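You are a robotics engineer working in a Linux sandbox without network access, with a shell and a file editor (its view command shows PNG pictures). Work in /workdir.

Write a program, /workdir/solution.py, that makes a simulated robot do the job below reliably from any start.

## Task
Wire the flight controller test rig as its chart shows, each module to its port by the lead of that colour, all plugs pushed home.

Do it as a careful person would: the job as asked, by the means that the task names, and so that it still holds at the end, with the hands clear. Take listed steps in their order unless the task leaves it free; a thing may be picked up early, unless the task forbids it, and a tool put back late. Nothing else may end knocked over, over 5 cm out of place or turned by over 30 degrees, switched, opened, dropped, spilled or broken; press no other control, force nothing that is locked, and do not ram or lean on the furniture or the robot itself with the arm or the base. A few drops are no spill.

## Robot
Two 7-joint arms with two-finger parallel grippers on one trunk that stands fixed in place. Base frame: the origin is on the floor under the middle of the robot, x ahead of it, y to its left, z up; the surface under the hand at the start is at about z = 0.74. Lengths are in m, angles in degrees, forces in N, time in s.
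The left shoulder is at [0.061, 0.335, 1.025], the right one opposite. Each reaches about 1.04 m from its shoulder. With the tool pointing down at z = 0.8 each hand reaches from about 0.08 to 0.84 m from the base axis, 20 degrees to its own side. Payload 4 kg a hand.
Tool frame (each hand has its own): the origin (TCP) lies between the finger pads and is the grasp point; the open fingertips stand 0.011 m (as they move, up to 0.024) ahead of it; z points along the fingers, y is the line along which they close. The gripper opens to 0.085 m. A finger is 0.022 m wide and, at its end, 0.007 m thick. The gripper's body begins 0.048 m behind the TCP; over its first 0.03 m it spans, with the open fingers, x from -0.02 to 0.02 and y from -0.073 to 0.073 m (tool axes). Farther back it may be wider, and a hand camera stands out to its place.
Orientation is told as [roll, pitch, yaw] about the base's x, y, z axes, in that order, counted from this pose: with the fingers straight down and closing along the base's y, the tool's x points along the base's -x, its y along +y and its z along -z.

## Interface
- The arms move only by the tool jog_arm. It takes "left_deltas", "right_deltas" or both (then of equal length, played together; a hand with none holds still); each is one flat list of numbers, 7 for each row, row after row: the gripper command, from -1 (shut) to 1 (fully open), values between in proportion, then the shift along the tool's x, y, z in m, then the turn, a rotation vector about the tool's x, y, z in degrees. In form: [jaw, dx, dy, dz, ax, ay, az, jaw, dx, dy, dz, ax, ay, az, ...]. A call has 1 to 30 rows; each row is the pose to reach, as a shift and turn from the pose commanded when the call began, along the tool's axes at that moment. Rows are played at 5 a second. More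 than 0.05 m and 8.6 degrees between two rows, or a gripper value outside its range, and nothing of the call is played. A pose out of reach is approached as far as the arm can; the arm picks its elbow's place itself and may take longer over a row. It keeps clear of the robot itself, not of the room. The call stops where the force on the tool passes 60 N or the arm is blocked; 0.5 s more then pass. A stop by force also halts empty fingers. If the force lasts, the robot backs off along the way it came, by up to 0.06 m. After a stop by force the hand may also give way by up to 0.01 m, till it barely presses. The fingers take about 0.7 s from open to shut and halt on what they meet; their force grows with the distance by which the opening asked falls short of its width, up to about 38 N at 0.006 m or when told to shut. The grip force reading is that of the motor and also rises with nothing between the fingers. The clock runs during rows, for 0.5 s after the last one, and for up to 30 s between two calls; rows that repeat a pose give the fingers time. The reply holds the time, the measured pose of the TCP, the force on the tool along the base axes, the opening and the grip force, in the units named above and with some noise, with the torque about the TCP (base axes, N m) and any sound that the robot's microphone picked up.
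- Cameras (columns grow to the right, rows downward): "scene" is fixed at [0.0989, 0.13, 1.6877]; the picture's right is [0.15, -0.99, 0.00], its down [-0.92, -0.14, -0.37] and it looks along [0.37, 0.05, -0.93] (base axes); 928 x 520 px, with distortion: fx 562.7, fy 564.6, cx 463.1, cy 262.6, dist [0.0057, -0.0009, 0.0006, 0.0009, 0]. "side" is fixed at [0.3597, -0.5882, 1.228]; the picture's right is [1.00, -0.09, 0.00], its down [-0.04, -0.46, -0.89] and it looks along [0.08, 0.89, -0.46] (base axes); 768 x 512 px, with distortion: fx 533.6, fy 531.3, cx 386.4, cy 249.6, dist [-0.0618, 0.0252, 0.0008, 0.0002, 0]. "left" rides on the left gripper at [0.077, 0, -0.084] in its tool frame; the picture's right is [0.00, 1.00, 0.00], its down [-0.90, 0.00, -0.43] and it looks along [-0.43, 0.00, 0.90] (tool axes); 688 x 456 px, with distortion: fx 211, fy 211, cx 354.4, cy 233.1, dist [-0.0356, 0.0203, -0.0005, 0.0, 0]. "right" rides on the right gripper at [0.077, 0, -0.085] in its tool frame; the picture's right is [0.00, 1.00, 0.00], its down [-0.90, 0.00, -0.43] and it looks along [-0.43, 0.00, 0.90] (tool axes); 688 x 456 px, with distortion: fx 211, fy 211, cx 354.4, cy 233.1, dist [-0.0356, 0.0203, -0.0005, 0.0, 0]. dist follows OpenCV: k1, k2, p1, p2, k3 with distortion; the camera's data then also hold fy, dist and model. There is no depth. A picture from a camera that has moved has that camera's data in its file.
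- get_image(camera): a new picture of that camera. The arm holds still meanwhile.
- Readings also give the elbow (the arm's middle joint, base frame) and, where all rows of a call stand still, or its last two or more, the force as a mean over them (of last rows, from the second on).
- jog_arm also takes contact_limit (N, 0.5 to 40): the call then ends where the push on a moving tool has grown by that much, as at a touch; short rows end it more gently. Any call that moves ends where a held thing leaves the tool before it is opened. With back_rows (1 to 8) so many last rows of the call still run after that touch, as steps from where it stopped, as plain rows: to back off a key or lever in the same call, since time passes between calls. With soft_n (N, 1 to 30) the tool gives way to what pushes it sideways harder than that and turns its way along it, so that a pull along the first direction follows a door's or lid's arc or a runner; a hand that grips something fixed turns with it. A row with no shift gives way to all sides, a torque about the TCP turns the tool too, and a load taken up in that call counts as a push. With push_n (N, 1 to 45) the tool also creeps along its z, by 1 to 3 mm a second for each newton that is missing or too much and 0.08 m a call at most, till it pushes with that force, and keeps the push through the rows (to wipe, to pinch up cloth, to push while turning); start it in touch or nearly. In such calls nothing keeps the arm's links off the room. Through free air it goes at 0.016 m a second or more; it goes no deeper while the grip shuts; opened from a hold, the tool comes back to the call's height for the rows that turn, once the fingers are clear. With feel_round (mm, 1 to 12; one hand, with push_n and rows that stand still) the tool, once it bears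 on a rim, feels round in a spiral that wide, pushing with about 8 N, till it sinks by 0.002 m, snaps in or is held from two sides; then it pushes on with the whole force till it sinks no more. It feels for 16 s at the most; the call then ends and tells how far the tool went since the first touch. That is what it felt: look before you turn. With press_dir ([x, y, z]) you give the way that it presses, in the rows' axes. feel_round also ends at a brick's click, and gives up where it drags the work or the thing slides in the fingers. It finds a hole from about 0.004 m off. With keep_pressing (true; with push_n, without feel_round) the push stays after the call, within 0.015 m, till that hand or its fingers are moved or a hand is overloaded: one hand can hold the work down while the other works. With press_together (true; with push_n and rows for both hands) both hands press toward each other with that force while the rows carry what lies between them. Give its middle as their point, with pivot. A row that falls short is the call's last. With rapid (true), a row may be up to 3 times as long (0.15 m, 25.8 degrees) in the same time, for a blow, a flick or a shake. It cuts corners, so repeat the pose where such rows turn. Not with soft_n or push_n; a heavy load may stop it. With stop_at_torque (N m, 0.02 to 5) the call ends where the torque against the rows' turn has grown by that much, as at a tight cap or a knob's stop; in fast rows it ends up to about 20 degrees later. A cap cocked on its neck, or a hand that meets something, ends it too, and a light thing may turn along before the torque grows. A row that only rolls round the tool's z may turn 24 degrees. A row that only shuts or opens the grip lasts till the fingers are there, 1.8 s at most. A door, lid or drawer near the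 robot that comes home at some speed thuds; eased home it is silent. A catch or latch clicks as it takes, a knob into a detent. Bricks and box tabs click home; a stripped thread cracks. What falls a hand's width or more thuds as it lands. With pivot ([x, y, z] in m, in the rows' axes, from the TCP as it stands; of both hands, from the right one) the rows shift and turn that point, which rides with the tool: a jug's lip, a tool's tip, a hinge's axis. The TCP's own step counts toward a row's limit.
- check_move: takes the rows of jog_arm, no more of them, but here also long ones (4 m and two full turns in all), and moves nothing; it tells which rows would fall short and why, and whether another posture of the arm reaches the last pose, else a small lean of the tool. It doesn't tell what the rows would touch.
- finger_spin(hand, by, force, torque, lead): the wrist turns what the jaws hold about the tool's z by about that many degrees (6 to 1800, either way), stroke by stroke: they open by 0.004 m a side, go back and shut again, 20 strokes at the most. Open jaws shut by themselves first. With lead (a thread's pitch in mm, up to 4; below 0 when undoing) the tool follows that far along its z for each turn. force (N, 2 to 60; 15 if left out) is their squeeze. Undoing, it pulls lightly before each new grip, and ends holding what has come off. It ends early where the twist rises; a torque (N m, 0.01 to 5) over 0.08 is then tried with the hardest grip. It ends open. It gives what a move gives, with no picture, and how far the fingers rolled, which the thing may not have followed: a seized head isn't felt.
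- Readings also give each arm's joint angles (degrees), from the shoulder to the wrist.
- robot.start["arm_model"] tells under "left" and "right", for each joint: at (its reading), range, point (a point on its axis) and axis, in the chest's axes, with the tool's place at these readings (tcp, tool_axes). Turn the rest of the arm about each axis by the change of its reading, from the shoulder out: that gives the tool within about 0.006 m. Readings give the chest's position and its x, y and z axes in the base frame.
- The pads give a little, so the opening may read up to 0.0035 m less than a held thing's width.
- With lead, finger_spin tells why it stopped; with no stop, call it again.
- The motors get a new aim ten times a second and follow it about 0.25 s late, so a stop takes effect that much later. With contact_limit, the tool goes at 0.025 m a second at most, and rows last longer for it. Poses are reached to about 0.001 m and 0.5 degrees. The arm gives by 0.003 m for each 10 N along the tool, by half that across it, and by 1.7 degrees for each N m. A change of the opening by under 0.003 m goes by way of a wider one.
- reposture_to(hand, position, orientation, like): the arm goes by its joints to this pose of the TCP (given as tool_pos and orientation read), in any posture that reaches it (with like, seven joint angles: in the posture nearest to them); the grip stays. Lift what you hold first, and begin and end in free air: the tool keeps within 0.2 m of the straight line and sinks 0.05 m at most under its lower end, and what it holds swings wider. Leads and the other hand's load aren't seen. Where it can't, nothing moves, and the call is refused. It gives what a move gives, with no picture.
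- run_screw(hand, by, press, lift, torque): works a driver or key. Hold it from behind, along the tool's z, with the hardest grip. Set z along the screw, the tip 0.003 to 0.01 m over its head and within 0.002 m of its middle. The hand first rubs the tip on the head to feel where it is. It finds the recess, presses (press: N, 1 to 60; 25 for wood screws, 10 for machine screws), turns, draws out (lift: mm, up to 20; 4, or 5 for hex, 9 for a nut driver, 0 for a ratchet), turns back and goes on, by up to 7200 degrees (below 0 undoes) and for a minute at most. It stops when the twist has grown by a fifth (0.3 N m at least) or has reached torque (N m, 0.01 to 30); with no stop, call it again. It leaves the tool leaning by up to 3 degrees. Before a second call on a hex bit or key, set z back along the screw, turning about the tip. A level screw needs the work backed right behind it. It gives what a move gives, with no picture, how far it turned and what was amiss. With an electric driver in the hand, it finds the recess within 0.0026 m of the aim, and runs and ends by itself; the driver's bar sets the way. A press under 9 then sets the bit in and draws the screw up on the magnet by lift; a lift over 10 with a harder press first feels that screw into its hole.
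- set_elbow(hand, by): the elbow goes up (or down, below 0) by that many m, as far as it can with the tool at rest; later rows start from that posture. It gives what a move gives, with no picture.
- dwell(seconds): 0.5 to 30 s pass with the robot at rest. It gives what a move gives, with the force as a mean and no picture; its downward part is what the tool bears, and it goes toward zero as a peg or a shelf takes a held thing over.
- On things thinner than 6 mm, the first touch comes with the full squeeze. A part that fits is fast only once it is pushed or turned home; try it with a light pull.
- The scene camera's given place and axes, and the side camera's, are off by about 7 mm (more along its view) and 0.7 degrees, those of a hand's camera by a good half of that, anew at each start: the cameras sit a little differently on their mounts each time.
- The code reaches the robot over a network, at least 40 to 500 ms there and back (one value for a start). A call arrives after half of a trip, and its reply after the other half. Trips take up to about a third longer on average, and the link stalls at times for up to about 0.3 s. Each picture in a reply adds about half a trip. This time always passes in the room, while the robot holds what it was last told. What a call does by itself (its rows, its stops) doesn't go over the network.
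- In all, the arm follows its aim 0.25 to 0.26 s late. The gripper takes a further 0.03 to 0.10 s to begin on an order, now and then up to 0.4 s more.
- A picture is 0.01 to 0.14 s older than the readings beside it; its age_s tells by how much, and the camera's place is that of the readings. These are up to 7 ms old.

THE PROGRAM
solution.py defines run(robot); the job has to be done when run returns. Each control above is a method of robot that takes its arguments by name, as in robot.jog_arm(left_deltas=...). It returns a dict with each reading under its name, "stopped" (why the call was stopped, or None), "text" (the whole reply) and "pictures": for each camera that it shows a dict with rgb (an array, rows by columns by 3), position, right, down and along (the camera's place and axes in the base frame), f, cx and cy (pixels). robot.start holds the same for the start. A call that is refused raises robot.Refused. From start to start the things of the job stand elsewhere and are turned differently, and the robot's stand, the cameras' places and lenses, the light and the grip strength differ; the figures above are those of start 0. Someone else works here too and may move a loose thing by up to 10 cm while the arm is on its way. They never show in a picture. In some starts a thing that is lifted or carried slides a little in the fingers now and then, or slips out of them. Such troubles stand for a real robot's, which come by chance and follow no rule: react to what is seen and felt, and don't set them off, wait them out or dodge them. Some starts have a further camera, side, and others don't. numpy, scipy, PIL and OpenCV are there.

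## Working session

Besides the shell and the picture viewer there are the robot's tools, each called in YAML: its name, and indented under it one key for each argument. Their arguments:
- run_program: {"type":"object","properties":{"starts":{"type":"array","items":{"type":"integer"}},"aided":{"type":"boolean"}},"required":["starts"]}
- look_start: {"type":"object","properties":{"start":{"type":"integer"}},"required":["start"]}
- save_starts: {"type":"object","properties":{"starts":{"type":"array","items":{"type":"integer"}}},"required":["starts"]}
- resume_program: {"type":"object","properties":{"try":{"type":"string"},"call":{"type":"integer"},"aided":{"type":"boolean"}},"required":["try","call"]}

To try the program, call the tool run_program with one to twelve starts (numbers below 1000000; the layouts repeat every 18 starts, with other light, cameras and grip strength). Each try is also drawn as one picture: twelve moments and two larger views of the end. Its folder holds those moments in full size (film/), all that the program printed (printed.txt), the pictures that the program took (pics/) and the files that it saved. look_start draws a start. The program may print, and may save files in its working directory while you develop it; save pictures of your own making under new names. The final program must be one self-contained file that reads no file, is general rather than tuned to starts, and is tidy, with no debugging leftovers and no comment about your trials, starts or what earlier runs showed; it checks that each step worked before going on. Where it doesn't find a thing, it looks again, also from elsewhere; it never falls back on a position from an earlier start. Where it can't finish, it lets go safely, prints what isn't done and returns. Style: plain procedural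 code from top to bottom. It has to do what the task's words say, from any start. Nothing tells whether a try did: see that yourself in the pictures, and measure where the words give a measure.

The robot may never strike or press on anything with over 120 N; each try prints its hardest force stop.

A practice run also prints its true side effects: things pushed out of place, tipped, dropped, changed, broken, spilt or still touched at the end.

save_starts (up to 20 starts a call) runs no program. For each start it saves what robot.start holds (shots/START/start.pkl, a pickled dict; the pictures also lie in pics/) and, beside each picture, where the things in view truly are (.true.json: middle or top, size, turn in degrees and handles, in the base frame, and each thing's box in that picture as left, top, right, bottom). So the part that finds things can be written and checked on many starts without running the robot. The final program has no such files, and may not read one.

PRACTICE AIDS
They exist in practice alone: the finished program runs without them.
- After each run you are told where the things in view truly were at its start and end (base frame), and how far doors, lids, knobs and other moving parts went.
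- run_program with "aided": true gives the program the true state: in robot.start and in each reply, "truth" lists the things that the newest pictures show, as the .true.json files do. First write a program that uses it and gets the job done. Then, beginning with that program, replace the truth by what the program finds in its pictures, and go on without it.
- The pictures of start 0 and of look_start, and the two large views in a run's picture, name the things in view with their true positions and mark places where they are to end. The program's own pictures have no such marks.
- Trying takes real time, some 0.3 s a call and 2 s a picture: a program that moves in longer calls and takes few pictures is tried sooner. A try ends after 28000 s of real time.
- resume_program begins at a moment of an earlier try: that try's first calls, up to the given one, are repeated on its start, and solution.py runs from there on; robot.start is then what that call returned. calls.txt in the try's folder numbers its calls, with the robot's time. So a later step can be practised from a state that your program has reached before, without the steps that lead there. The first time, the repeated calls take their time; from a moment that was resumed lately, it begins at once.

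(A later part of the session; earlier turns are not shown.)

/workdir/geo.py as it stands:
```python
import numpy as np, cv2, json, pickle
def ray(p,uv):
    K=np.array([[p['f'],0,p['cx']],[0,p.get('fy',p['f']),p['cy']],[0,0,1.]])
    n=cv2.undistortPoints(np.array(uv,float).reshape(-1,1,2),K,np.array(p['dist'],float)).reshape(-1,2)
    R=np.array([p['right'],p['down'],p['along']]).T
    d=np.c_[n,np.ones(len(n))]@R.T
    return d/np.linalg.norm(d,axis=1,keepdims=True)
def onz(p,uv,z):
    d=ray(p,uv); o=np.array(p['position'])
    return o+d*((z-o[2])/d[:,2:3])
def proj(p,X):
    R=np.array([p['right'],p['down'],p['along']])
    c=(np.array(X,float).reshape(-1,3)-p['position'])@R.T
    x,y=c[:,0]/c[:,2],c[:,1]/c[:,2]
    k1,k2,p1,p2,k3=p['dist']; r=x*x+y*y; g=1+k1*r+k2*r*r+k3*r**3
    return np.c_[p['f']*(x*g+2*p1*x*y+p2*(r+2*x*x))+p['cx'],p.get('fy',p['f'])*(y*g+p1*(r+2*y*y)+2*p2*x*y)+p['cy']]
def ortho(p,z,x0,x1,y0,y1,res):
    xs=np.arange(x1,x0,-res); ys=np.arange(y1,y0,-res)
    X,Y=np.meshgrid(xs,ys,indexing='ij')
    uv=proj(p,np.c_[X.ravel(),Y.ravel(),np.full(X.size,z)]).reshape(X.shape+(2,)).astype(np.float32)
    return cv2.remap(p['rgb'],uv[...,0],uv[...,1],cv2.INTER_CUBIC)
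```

View /workdir/tmp/z.png

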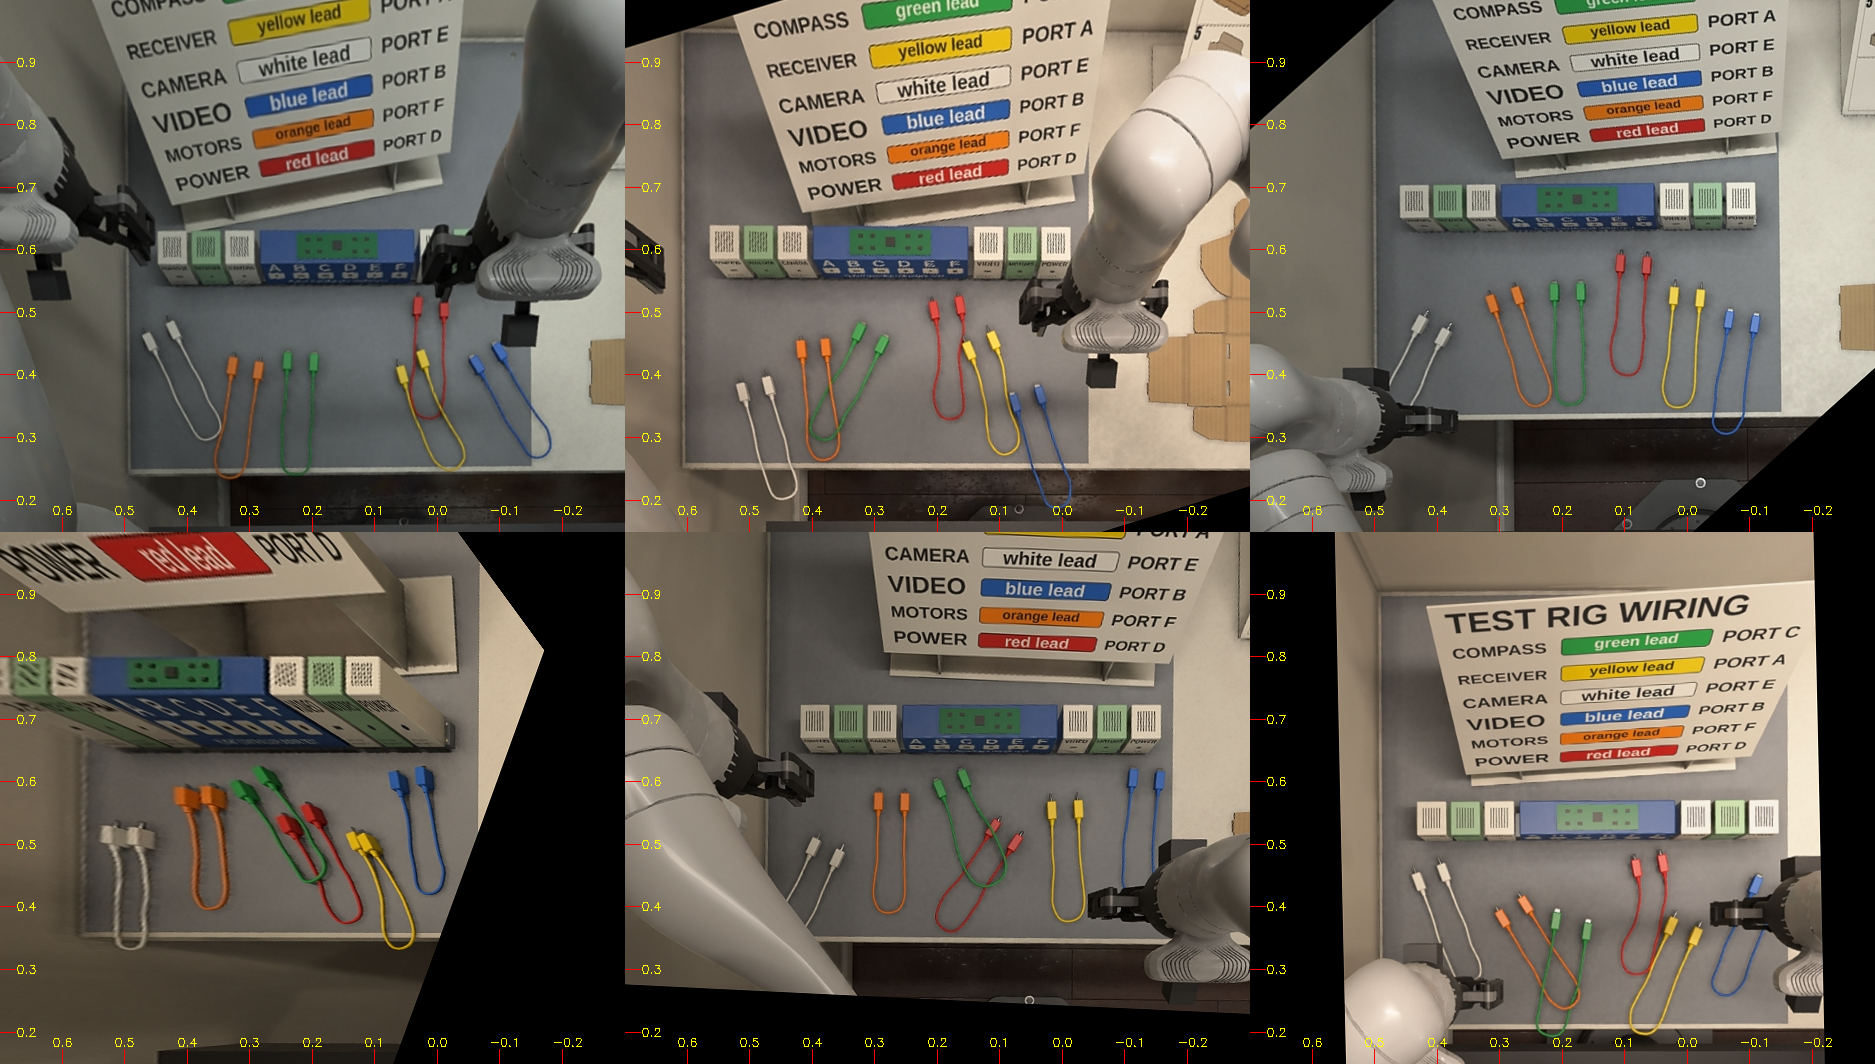

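```bash
cd /workdir; cat > dev_base.py <<'E'
import time, pickle
import numpy as np, cv2
from scipy.spatial.transform import Rotation as Rot
DOWN=np.diag([-1.,1.,-1.])
S={}
def attitude(roll,pitch,yaw): return Rot.from_euler('xyz',[roll,pitch,yaw],degrees=True).as_matrix()@DOWN
def pose(h,r=None):
    r=r or S['r']; return np.array(r[h+'_tool_pos']),attitude(*r[h+'_orientation'])
def jaw(w): return float(np.clip(2*w/0.085-1,-1,1))
def move(robot,h,p,R,w,step=0.03,hold=0,**kw):
    p0,R0=pose(h)
    d=R0.T@(np.array(p)-p0); a=Rot.from_matrix(R0.T@R).as_rotvec(degrees=True)
    n=int(max(1,np.ceil(np.linalg.norm(d)/step),np.ceil(np.linalg.norm(a)/7)))
    rows=[]
    for i in list(range(1,n+1))+[n]*hold: rows+=[jaw(w),*(d*i/n),*(a*i/n)]
    S['r']=robot.jog_arm(**{h+'_deltas':[float(v) for v in rows]},**kw)
    return S['r']
def short(h):
    r=S['r']; print(r['clock'],r[h+'_tool_pos'],r[h+'_orientation'],r[h+'_ft_force'],r[h+'_grip_width'],r[h+'_grasp_force'],r['stopped'])
def shot(robot,c,name):
    r=robot.get_image(camera=c); S.setdefault('shots',{})[name]=r
    pickle.dump(S['shots'],open('shots.pkl','wb'))
    return r
E
cat dev_base.py - > solution.py <<'E'
def run(robot):
    S['r']=robot.start
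    print(robot.start.get('truth'))
    print([a for a in dir(robot) if not a.startswith('_')])
    t=time.time()
    r=move(robot,'right',[0.35,-0.3,1.05],attitude(0,0,0),0.085); print(r['text'],list(r),list(r['pictures']),time.time()-t)
    t=time.time()
    r=move(robot,'left',[0.45,0.33,0.86],attitude(0,0,0),0.085); short('left'); print(time.time()-t)
    t=time.time()
    r=shot(robot,'left','a'); print(r['text'],list(r),time.time()-t)
    for i,(p,a) in enumerate([([0.48,0.36,0.80],(0,0,0)),([0.48,0.22,0.80],(0,0,0)),([0.48,0.10,0.80],(0,0,0)),([0.48,-0.04,0.80],(0,0,0)),([0.50,0.16,0.80],(0,-30,0)),([0.50,0.36,0.80],(0,-30,0)),([0.50,-0.04,0.80],(0,-30,0))]):
        move(robot,'left',p,attitude(*a),0.085); short('left')
        shot(robot,'left',f'b{i}')
    shot(robot,'side','s')
    move(robot,'left',[0.48,0.16,0.80],attitude(0,0,0),0.03,hold=3); short('left')
    shot(robot,'left','c0')
    shot(robot,'side','s2')
    move(robot,'left',[0.48,0.16,0.80],attitude(0,0,0),0.012,hold=3); short('left')
    shot(robot,'left','c1')
    move(robot,'left',[0.48,0.16,0.80],attitude(0,0,0),0.0,hold=3); short('left')
    shot(robot,'left','c2')
E
```

```text
(no output)
```

run_program:
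  starts: [0]
  aided: true

```text
start 0: the program ran to its end; ended at 28 s after 25 calls; force stops 0; side effects: none; picture: runs/002_start0/film.png
truly, at the start (base frame, m): green lead middle [0.319, 0.224, 0.742]; green plug middle [0.423, 0.238, 0.746], turned -94.0 degrees; green plug middle [0.421, 0.196, 0.746], turned -94.0 degrees; yellow lead middle [0.318, 0.0, 0.743]; yellow plug middle [0.404, 0.055, 0.746], turned -73.0 degrees; yellow plug middle [0.429, 0.023, 0.747], turned -72.0 degrees; white lead middle [0.371, 0.393, 0.742]; white plug middle [0.459, 0.457, 0.746], turned -65.0 degrees; white plug middle [0.477, 0.419, 0.746], turned -65.0 degrees; blue lead middle [0.337, -0.135, 0.742]; blue plug middle [0.416, -0.066, 0.746], turned -60.0 degrees; blue plug middle [0.437, -0.102, 0.746], turned -60.0 degrees; orange lead middle [0.311, 0.323, 0.742]; orange plug middle [0.418, 0.326, 0.746], turned -100.0 degrees; orange plug middle [0.41, 0.284, 0.746], turned -100.0 degrees; red lead middle [0.405, 0.012, 0.742]
truly, at the end (base frame, m): green lead middle [0.319, 0.224, 0.742]; green plug middle [0.423, 0.238, 0.746], turned -94.0 degrees; green plug middle [0.421, 0.196, 0.746], turned -94.0 degrees; yellow lead middle [0.318, 0.0, 0.743]; yellow plug middle [0.404, 0.055, 0.746], turned -73.0 degrees; yellow plug middle [0.429, 0.023, 0.747], turned -72.0 degrees; white lead middle [0.371, 0.393, 0.742]; white plug middle [0.459, 0.457, 0.746], turned -65.0 degrees; white plug middle [0.477, 0.419, 0.746], turned -65.0 degrees; blue lead middle [0.337, -0.135, 0.742]; blue plug middle [0.416, -0.066, 0.746], turned -60.0 degrees; blue plug middle [0.437, -0.102, 0.746], turned -60.0 degrees; orange lead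 middle [0.311, 0.323, 0.742]; orange plug middle [0.418, 0.326, 0.746], turned -100.0 degrees; orange plug middle [0.41, 0.284, 0.746], turned -100.0 degrees; red lead middle [0.405, 0.012, 0.742]
'centre': [0.41, 0.284, 0.746], 'size': [0.014, 0.013, 0.046], 'yaw': -100.0, 'tilt': 90, 'foot_top_z': [0.74, 0.753]}, {'name': 'red lead', 'centre': [0.405, 0.012, 0.742], 'corners': [[0.337, -0.002, 0.742], [0.486, -0.013, 0.746], [0.49, 0.031, 0.746], [0.341, 0.031, 0.742]], 'top_z': 0.746}]
['Refused', 'start']
clock: 2.9
left_tool_pos: [0.4307, 0.4014, 1.0695]
left_orientation: [0.0, 0.0, 0.0]
left_ft_force: [0.0, 0.1, 0.5]
left_moment: [0.02, 0.01, 0.02]
left_grip_width: 0.0852
left_grasp_force: 0.1
left_joint angles: [12.9, 9.6, 28.9, 92.5, -4.7, 79.1, -163.4]
left_elbow: [0.1343, 0.3202, 1.438]
right_tool_pos: [0.3498, -0.3001, 1.0501]
right_orientation: [0.2, 0.0, 0.1]
right_ft_force: [-0.3, -0.5, -0.6]
right_moment: [0.05, 0.0, -0.01]
right_grip_width: 0.0851
right_grasp_force: 0.0
right_joint angles: [20.6, -2.0, 14.6, 107.8, 0.3, 74.1, 174.0]
right_elbow: [0.0479, -0.341, 1.4441]
right joints allow a turn about the tool's z of: [350.0, 0.0]
chest position: [0.0, 0.0001, 1.0249]
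chest axes: [[1.0, 0.0, 0.0], [0.0, 1.0, 0.0], [0.0, 0.0, 1.0]] ['stopped', 'text', 'clock', 'left_tool_pos', 'left_orientation', 'left_ft_force', 'left_moment', 'left_grip_width', 'left_grasp_force', 'left_joint angles', 'left_elbow', 'right_tool_pos', 'right_orientation', 'right_ft_force', 'right_moment', 'right_grip_width', 'right_grasp_force', 'right_joint angles', 'right_elbow', "right joints allow a turn about the tool's z of", 'chest position', 'chest axes', 'truth', 'pictures'] [] 2.6264350414276123
5.0 [0.4499, 0.3312, 0.8612] [0.1, 0.1, 0.0] [0.1, 1.3, -0.6] 0.0852 0.1 None
1.9092767238616943
taken ['stopped', 'text', 'taken', 'truth', 'pictures'] 2.32892107963562
6.3 [0.4815, 0.3587, 0.8006] [-0.1, 0.1, 0.0] [-0.3, -0.2, -0.4] 0.0852 0.0 None
8.0 [0.477, 0.2191, 0.7978] [0.2, 0.0, 0.1] [0.5, 0.6, -0.4] 0.0852 0.0 None
9.6 [0.4827, 0.0993, 0.7989] [0.2, -0.1, 0.1] [0.3, -0.8, 0.3] 0.0852 0.0 None
12.1 [0.4784, -0.038, 0.8014] [-0.2, -0.1, 0.1] [1.2, -0.1, 0.1] 0.0852 0.0 None
15.0 [0.5014, 0.1578, 0.8005] [-0.2, -30.0, -0.4] [-0.5, -0.1, -0.2] 0.0852 0.0 None
17.1 [0.4992, 0.3598, 0.7986] [-0.3, -30.0, 0.0] [-1.0, -0.5, -0.4] 0.0852 0.0 None
20.6 [0.5018, -0.0398, 0.7999] [0.4, -29.9, 0.4] [0.3, 0.1, -0.5] 0.0852 0.0 None
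24.3 [0.4797, 0.1605, 0.7975] [-0.1, -0.3, -0.3] [0.5, -0.2, -1.2] 0.0296 0.0 None
26.0 [0.4804, 0.1605, 0.8011] [-0.2, 0.2, 0.3] [0.5, -0.2, 0.1] 0.0116 0.0 None
27.7 [0.4803, 0.1608, 0.8002] [-0.2, 0.2, -0.2] [0.5, 0.0, -0.1] 0.0 30.6 None
```

```bash
cd /workdir; ls runs/002_start0 runs/002_start0/*/; cat runs/002_start0/calls.txt | cut -c1-200; python3 -c "
import pickle,cv2,numpy as np
d=pickle.load(open('runs/002_start0/shots.pkl','rb'))
ims=[list(d[k]['pictures'].values())[0]['rgb'][...,::-1] for k in ['a','b0','b1','b2','b3','b4','b5','b6','c1']]
cv2.imwrite('tmp/z.png',np.vstack([np.hstack(ims[i:i+3]) for i in (0,3,6)]))
"
```

```text
runs/002_start0:
calls.txt
film
film.png
pics
printed.txt
shots.pkl
solution.py

runs/002_start0/film/:
00_0s.png
01_0s.png
02_5s.png
03_5s.png
04_12s.png
05_12s.png
06_17s.png
07_17s.png
08_24s.png
09_24s.png
10_28s.png
11_28s.png

runs/002_start0/pics/:
000_left.json
000_left.png
000_right.json
000_right.png
000_scene.json
000_scene.png
000_side.json
000_side.png
004_left.json
004_left.png
006_left.json
006_left.png
008_left.json
008_left.png
010_left.json
010_left.png
013_left.json
013_left.png
015_left.json
015_left.png
017_left.json
017_left.png
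020_left.json
020_left.png
021_side.json
021_side.png
024_left.json
024_left.png
025_side.json
025_side.png
027_left.json
027_left.png
029_left.json
029_left.png
1 2.9 s jog_arm
2 5.0 s jog_arm
3 5.1 s get_image
4 6.3 s jog_arm
5 6.4 s get_image
6 8.0 s jog_arm
7 8.1 s get_image
8 9.6 s jog_arm
9 9.6 s get_image
10 12.1 s jog_arm
11 12.2 s get_image
12 15.0 s jog_arm
13 15.1 s get_image
14 17.1 s jog_arm
15 17.2 s get_image
16 20.6 s jog_arm
17 20.7 s get_image
18 20.8 s get_image
19 24.3 s jog_arm
20 24.4 s get_image
21 24.5 s get_image
22 26.0 s jog_arm
23 26.0 s get_image
24 27.7 s jog_arm
25 27.7 s get_image
```

View /workdir/tmp/z.png

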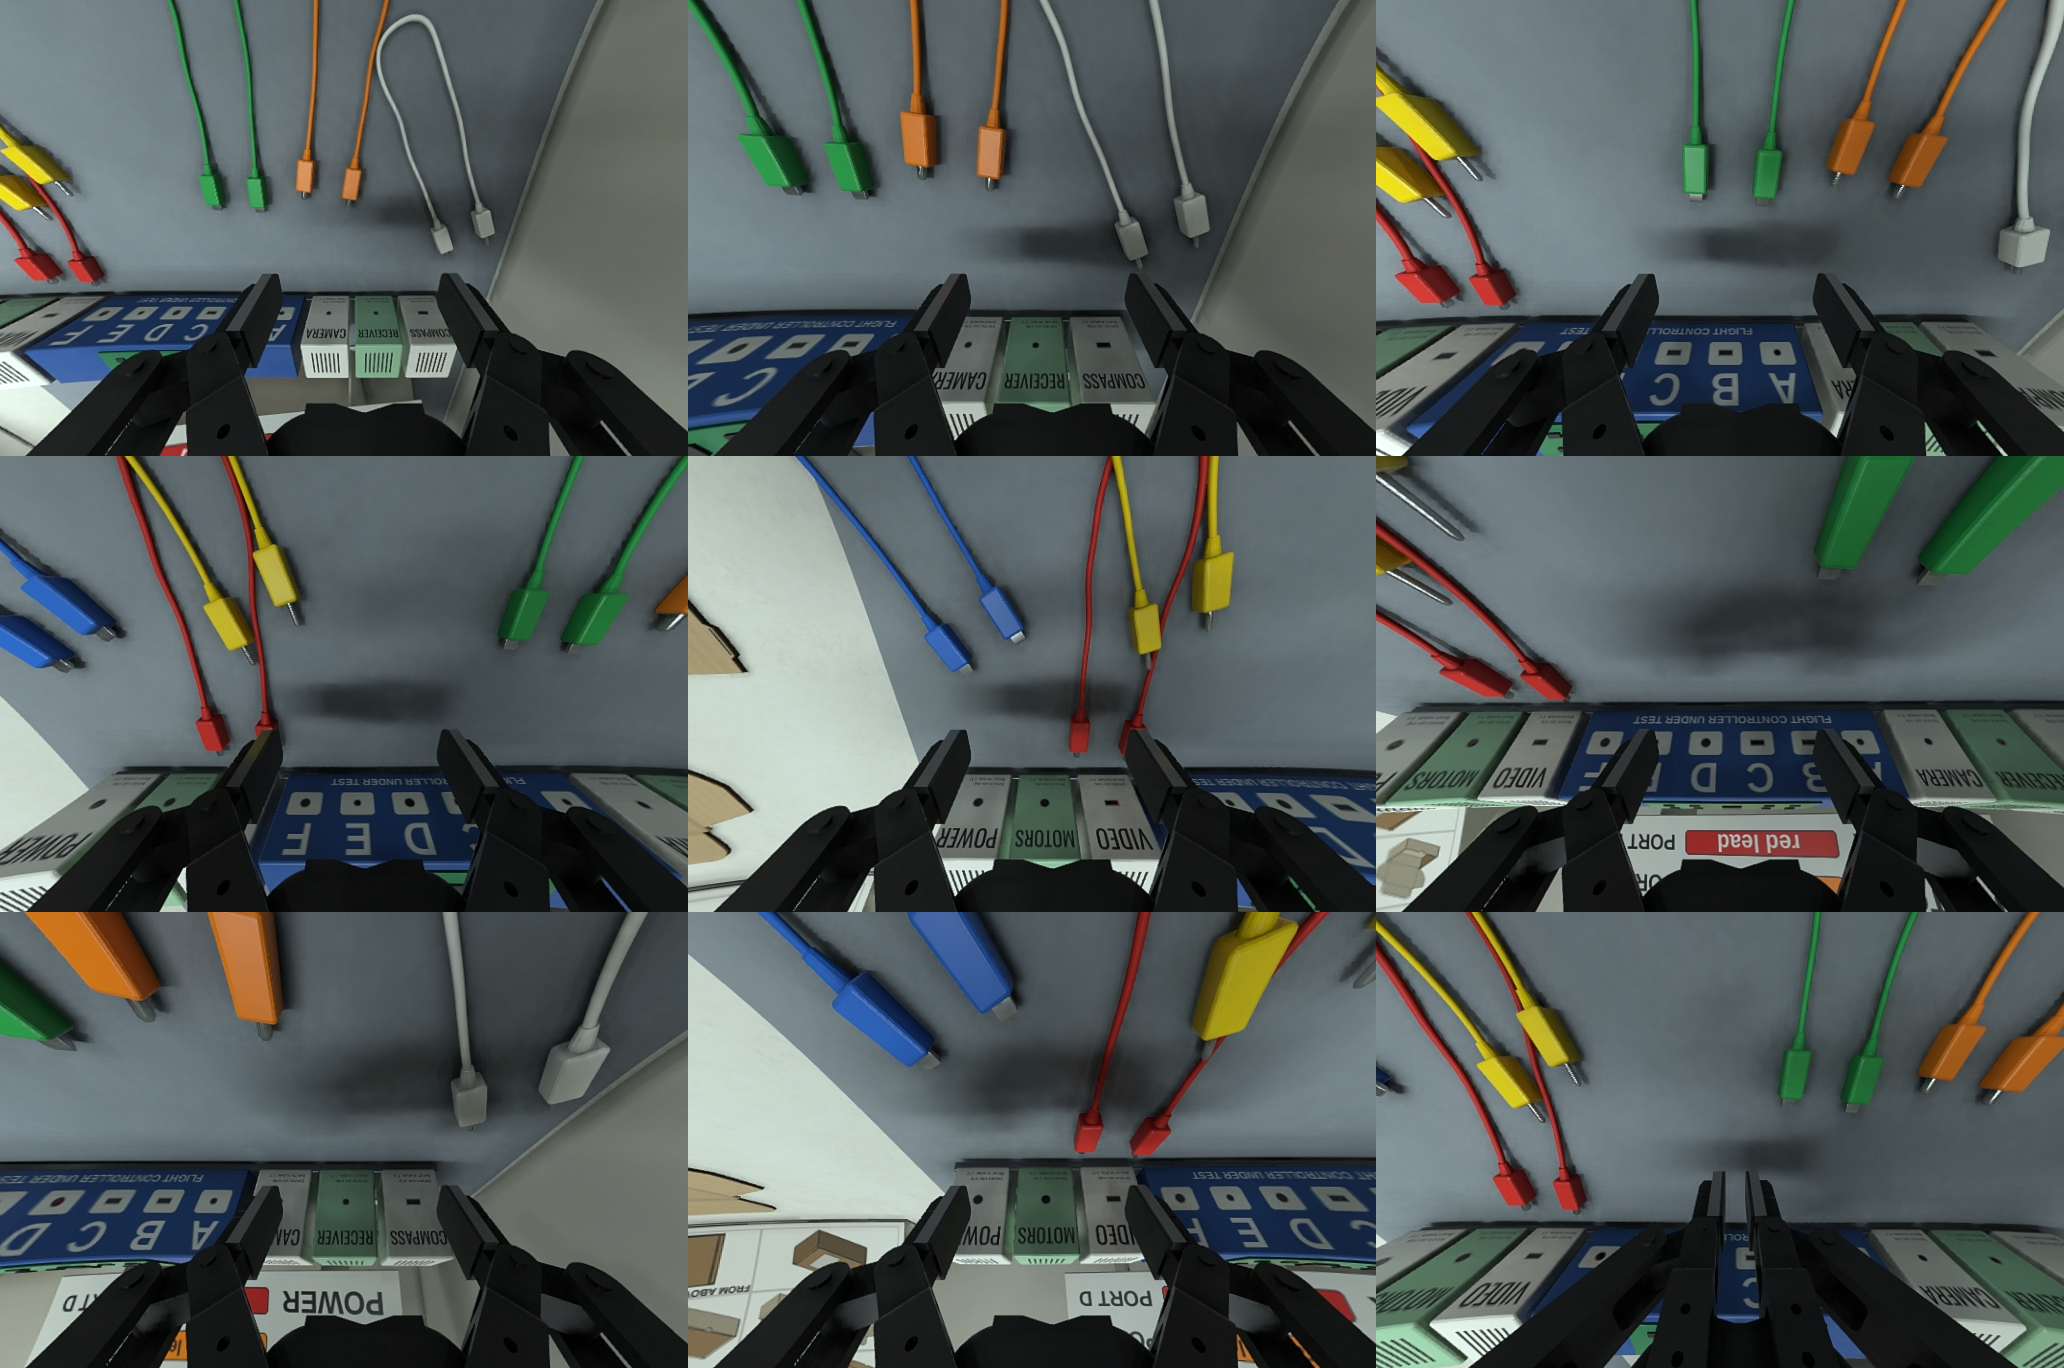

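View /workdir/runs/002_start0/film.png

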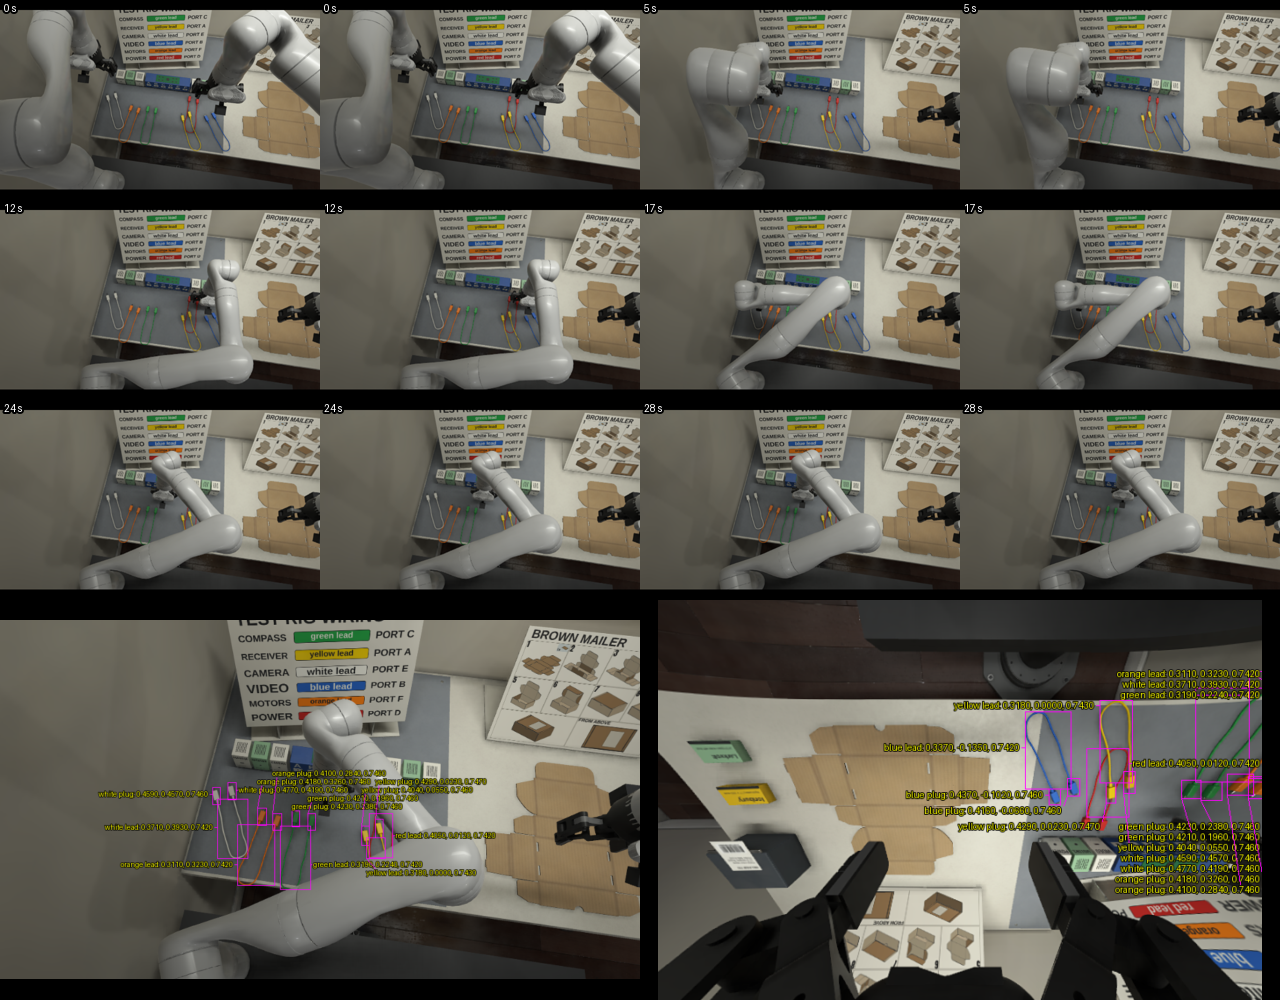

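```bash
cd /workdir; cat > t1.py <<'E'
from geo import *
d=pickle.load(open('runs/002_start0/shots.pkl','rb'))
def face(p,x,y0,y1,z0,z1,res):
    ys=np.arange(y1,y0,-res); zs=np.arange(z1,z0,-res)
    Z,Y=np.meshgrid(zs,ys,indexing='ij')
    uv=proj(p,np.c_[np.full(Y.size,x),Y.ravel(),Z.ravel()]).reshape(Y.shape+(2,)).astype(np.float32)
    return cv2.remap(p['rgb'],uv[...,0],uv[...,1],cv2.INTER_CUBIC)
out=[]
for k in ['a','b0','b1','b2','b3','b4','b5','b6','c1']:
    p=d[k]['pictures']['left']
    im=face(p,0.548,-0.14,0.46,0.735,0.82,0.0004)[...,::-1].copy()
    out.append(im)
cv2.imwrite('tmp/z.png',np.vstack(out))
E
python3 t1.py
```

```text
(no output)
```

View /workdir/tmp/z.png

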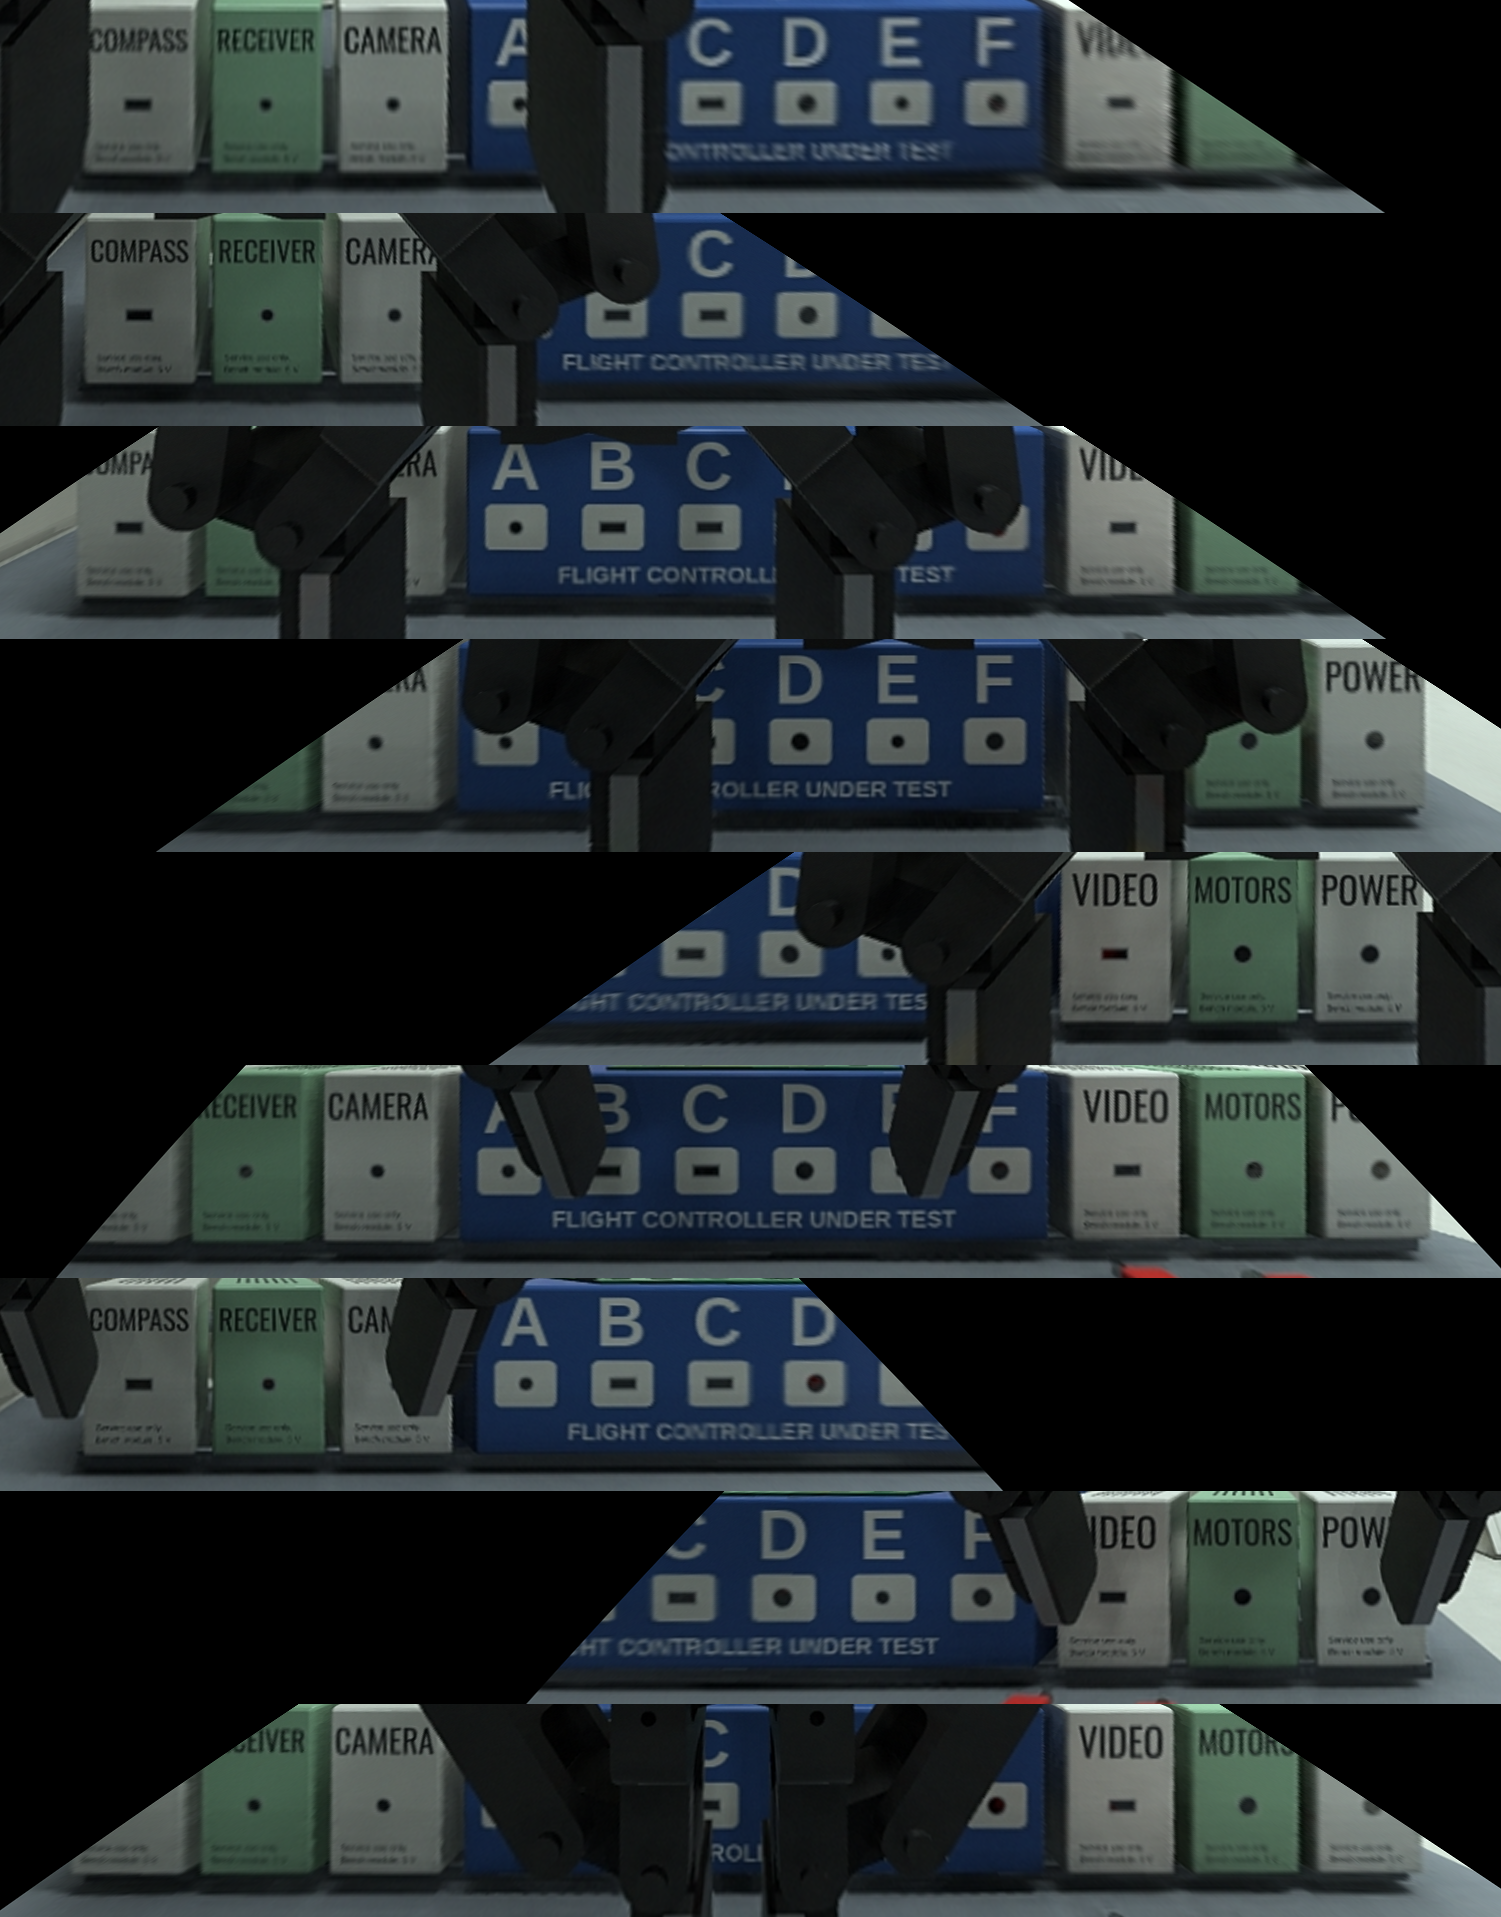

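```bash
cd /workdir; cat > t2.py <<'E'
from geo import *
from scipy.optimize import least_squares
from scipy.spatial.transform import Rotation as Rot
d=pickle.load(open('runs/002_start0/shots.pkl','rb'))
def face(p,x,y0,y1,z0,z1,res):
    ys=np.arange(y1,y0,-res); zs=np.arange(z1,z0,-res)
    Z,Y=np.meshgrid(zs,ys,indexing='ij')
    uv=proj(p,np.c_[np.full(Y.size,x),Y.ravel(),Z.ravel()]).reshape(Y.shape+(2,)).astype(np.float32)
    return cv2.remap(p['rgb'],uv[...,0],uv[...,1],cv2.INTER_CUBIC)
cols={'a':{0:138,1:266,2:393,5:711,6:807,7:902,8:997},'b0':{0:139,1:267,2:395,4:617,5:713,6:808},'b1':{0:128,3:516,4:612,5:709,9:1123},'b2':{2:375,6:800,7:897,8:995,11:1375},'b3':{5:691,6:790,9:1115,10:1242,11:1370},
'b4':{1:245,2:377,3:508,5:706,6:804,8:1000,9:1127,10:1254,11:1380},'b5':{0:139,1:268,3:526,4:623,5:720,6:816},'b6':{5:682,6:782,7:882,8:982,9:1112,10:1242},'c1':{1:254,2:383,8:997,9:1122,10:1248}}
obs=[]
for k,c in cols.items():
    p=d[k]['pictures']['left']
    im=face(p,0.548,-0.14,0.46,0.735,0.82,0.0004)[...,1].astype(float)
    for i,u in c.items():
        v=103
        for it in range(3):
            w=im[v-14:v+15,u-20:u+21]; hi=np.percentile(w,70); lo=w.min()
            m=np.clip((hi-w)/(hi-lo)*2.5-0.5,0,1)
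            yy,xx=np.mgrid[v-14:v+15,u-20:u+21]
            uu,vv=(m*xx).sum()/m.sum(),(m*yy).sum()/m.sum(); u,v=int(round(uu)),int(round(vv))
        X=[0.548,0.46-uu*0.0004,0.82-vv*0.0004]
        obs.append((k,i,proj(p,X)[0]))
        if k in('b0','b2'): print(k,i,np.round(X,4),m.sum()*.16,np.sqrt(12*(m*(xx-uu)**2).sum()/m.sum())*.4,np.sqrt(12*(m*(yy-vv)**2).sum()/m.sum())*.4)
def cam(p,e):
    R=np.array([p['right'],p['down'],p['along']]).T
    q=dict(p); q['position']=p['position']+R@e[:3]; R=R@Rot.from_rotvec(e[3:6]).as_matrix()
    q['right'],q['down'],q['along']=R.T
    if len(e)>6: q['f']=p['f']+e[6];q['fy']=p['fy']+e[6];q['cx']=p['cx']+e[7];q['cy']=p['cy']+e[8]
    return q
for ne in (6,9):
  def res(x):
    e=x[:ne]; P=x[ne:].reshape(12,3)
    r=[proj(cam(d[k]['pictures']['left'],e),P[i])[0]-uv for k,i,uv in obs]
    return np.r_[np.ravel(r),e[:3]/0.005*0.1,e[3:6]/0.01*0.1]
  P0=np.array([[0.548,0.158+y,0.779] for y in (0.243,0.193,0.143,0.095,0.057,0.019,-0.019,-0.057,-0.095,-0.143,-0.193,-0.243)])
  s=least_squares(res,np.r_[np.zeros(ne),P0.ravel()],x_scale='jac')
  print(np.round(s.x[:3]*1000,2),np.round(np.degrees(s.x[3:6]),2),s.x[6:ne],np.sqrt(np.mean(s.fun**2)))
  P=s.x[ne:].reshape(12,3); print(np.round(P,4)); print(np.round(P[:,1]-P[:,1].mean(),4))
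  print(np.round(s.fun[:-6].reshape(-1,2).T,2))
E
python3 t2.py
```

```text
b0 0 [0.548  0.4045 0.7793] 43.15804878048781 10.20000199345547 4.280170900386558
b0 1 [0.548  0.3533 0.7793] 18.36878048780488 4.310953598826576 4.155714767255994
b0 2 [0.548  0.3023 0.7792] 21.06408602150537 4.590679424464262 4.4978458271631885
b0 4 [0.548  0.2119 0.7822] 82.09826086956522 12.348971970749652 11.518257742721502
b0 5 [0.548  0.1751 0.7793] 45.39595505617977 10.333497950560897 4.459358719394131
b0 6 [0.548  0.1369 0.7792] 42.707692307692305 6.465076851300845 6.412303207051625
b2 2 [0.548  0.31   0.7785] 23.543829787234046 4.863659878593182 4.8237916823473235
b2 6 [0.548  0.1401 0.779 ] 41.30150537634409 6.36125818493491 6.276019431140479
b2 7 [0.548  0.1011 0.7791] 21.362474226804125 4.623689711253195 4.523241377828089
b2 8 [0.548  0.0623 0.7792] 41.649756097560974 6.358898370273725 6.321332060877904
b2 11 [ 0.548  -0.0897  0.7795] 41.03619047619048 6.312986182914103 6.335889607134256
[-5.86 -0.77  5.78] [-0.2  -0.31  0.17] [] 0.882990652467583
[[ 0.5471  0.3964  0.7764]
 [ 0.547   0.3463  0.7765]
 [ 0.5471  0.2964  0.7763]
 [ 0.5508  0.2444  0.7757]
 [ 0.5474  0.2076  0.7775]
 [ 0.5472  0.1706  0.7764]
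 [ 0.5473  0.1325  0.7763]
 [ 0.5472  0.0943  0.7763]
 [ 0.5483  0.0571  0.776 ]
 [ 0.5473  0.0065  0.7764]
 [ 0.5477 -0.0438  0.7762]
 [ 0.5452 -0.0924  0.7779]]
[ 0.245   0.195   0.145   0.0931  0.0563  0.0193 -0.0188 -0.057  -0.0942
 -0.1448 -0.1951 -0.2438]
[[ 0.2   0.2   0.21  0.17  0.15 -0.19  1.16 -0.21 -0.2  -0.13  2.53 -0.29
  -0.26 -0.11 -3.11 -0.95  0.32 -0.03  0.05  0.4   0.28  1.64 -1.53 -0.26
  -0.17  0.29  0.14  0.9  -0.04 -0.06  2.57  0.41  0.43  1.72 -0.07 -0.1
   0.6   0.2   0.2   0.58 -1.67 -0.12 -0.09 -0.06 -0.29 -0.15 -0.05 -0.31
  -0.16 -0.07 -0.07 -4.21  0.13  0.11]
 [-0.02  0.02 -0.11 -0.1  -0.05 -0.21  0.46 -0.09  0.01 -0.11 -1.94  0.07
   0.04 -0.11  2.2   1.46 -0.14  0.02  0.81  0.3   0.1   0.68 -0.08 -0.15
  -0.48  0.01  0.04  0.07  0.06 -0.23 -3.23  0.01 -0.1   0.08  0.11  0.04
  -0.93  0.34  0.46  1.03  1.82  0.31  0.17  0.16 -0.01 -0.03  0.11 -0.02
   0.02 -0.41 -0.54 -1.7  -0.11 -0.02]]
[-7.79 -1.94  5.05] [ 0.49 -0.3   0.18] [-0.05334023 -1.05135455 -2.56926426] 0.8784824532768957
[[ 0.5465  0.3954  0.7755]
 [ 0.5463  0.3452  0.7757]
 [ 0.5463  0.2953  0.7755]
 [ 0.55    0.2433  0.7749]
 [ 0.5466  0.2064  0.7768]
 [ 0.5464  0.1694  0.7756]
 [ 0.5465  0.1314  0.7755]
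 [ 0.5464  0.0933  0.7755]
 [ 0.5475  0.0559  0.7752]
 [ 0.5465  0.0054  0.7756]
 [ 0.5468 -0.045   0.7754]
 [ 0.5443 -0.0937  0.7772]]
[ 0.2452  0.1951  0.1451  0.0931  0.0562  0.0192 -0.0188 -0.0569 -0.0943
 -0.1448 -0.1952 -0.2438]
[[-0.09 -0.09 -0.03 -0.11 -0.14 -0.3   0.93 -0.13 -0.1   0.05  2.61 -0.11
  -0.09 -0.09 -3.07 -0.98  0.32 -0.05  0.18  0.36  0.42  1.73 -1.48 -0.19
  -0.13  0.26  0.12  0.86 -0.06 -0.15  2.54  0.32  0.42  1.78 -0.11 -0.15
   0.59  0.3   0.29  0.57 -1.72 -0.12 -0.11 -0.07 -0.27 -0.22 -0.13 -0.3
  -0.17 -0.03 -0.16 -4.09  0.21  0.19]
 [-0.02 -0.01 -0.14 -0.14 -0.09 -0.18  0.49 -0.15 -0.06 -0.18 -1.93  0.04
   0.1   0.02  2.19  1.47 -0.19  0.14  0.94  0.21  0.07  0.65 -0.09 -0.
  -0.44 -0.07 -0.01 -0.01  0.07 -0.3  -3.25 -0.04 -0.1   0.09  0.11  0.09
  -0.8   0.26  0.44  1.04  1.84  0.27  0.23  0.18 -0.01 -0.06  0.09 -0.02
   0.05 -0.32 -0.59 -1.72 -0.15  0.01]]
```

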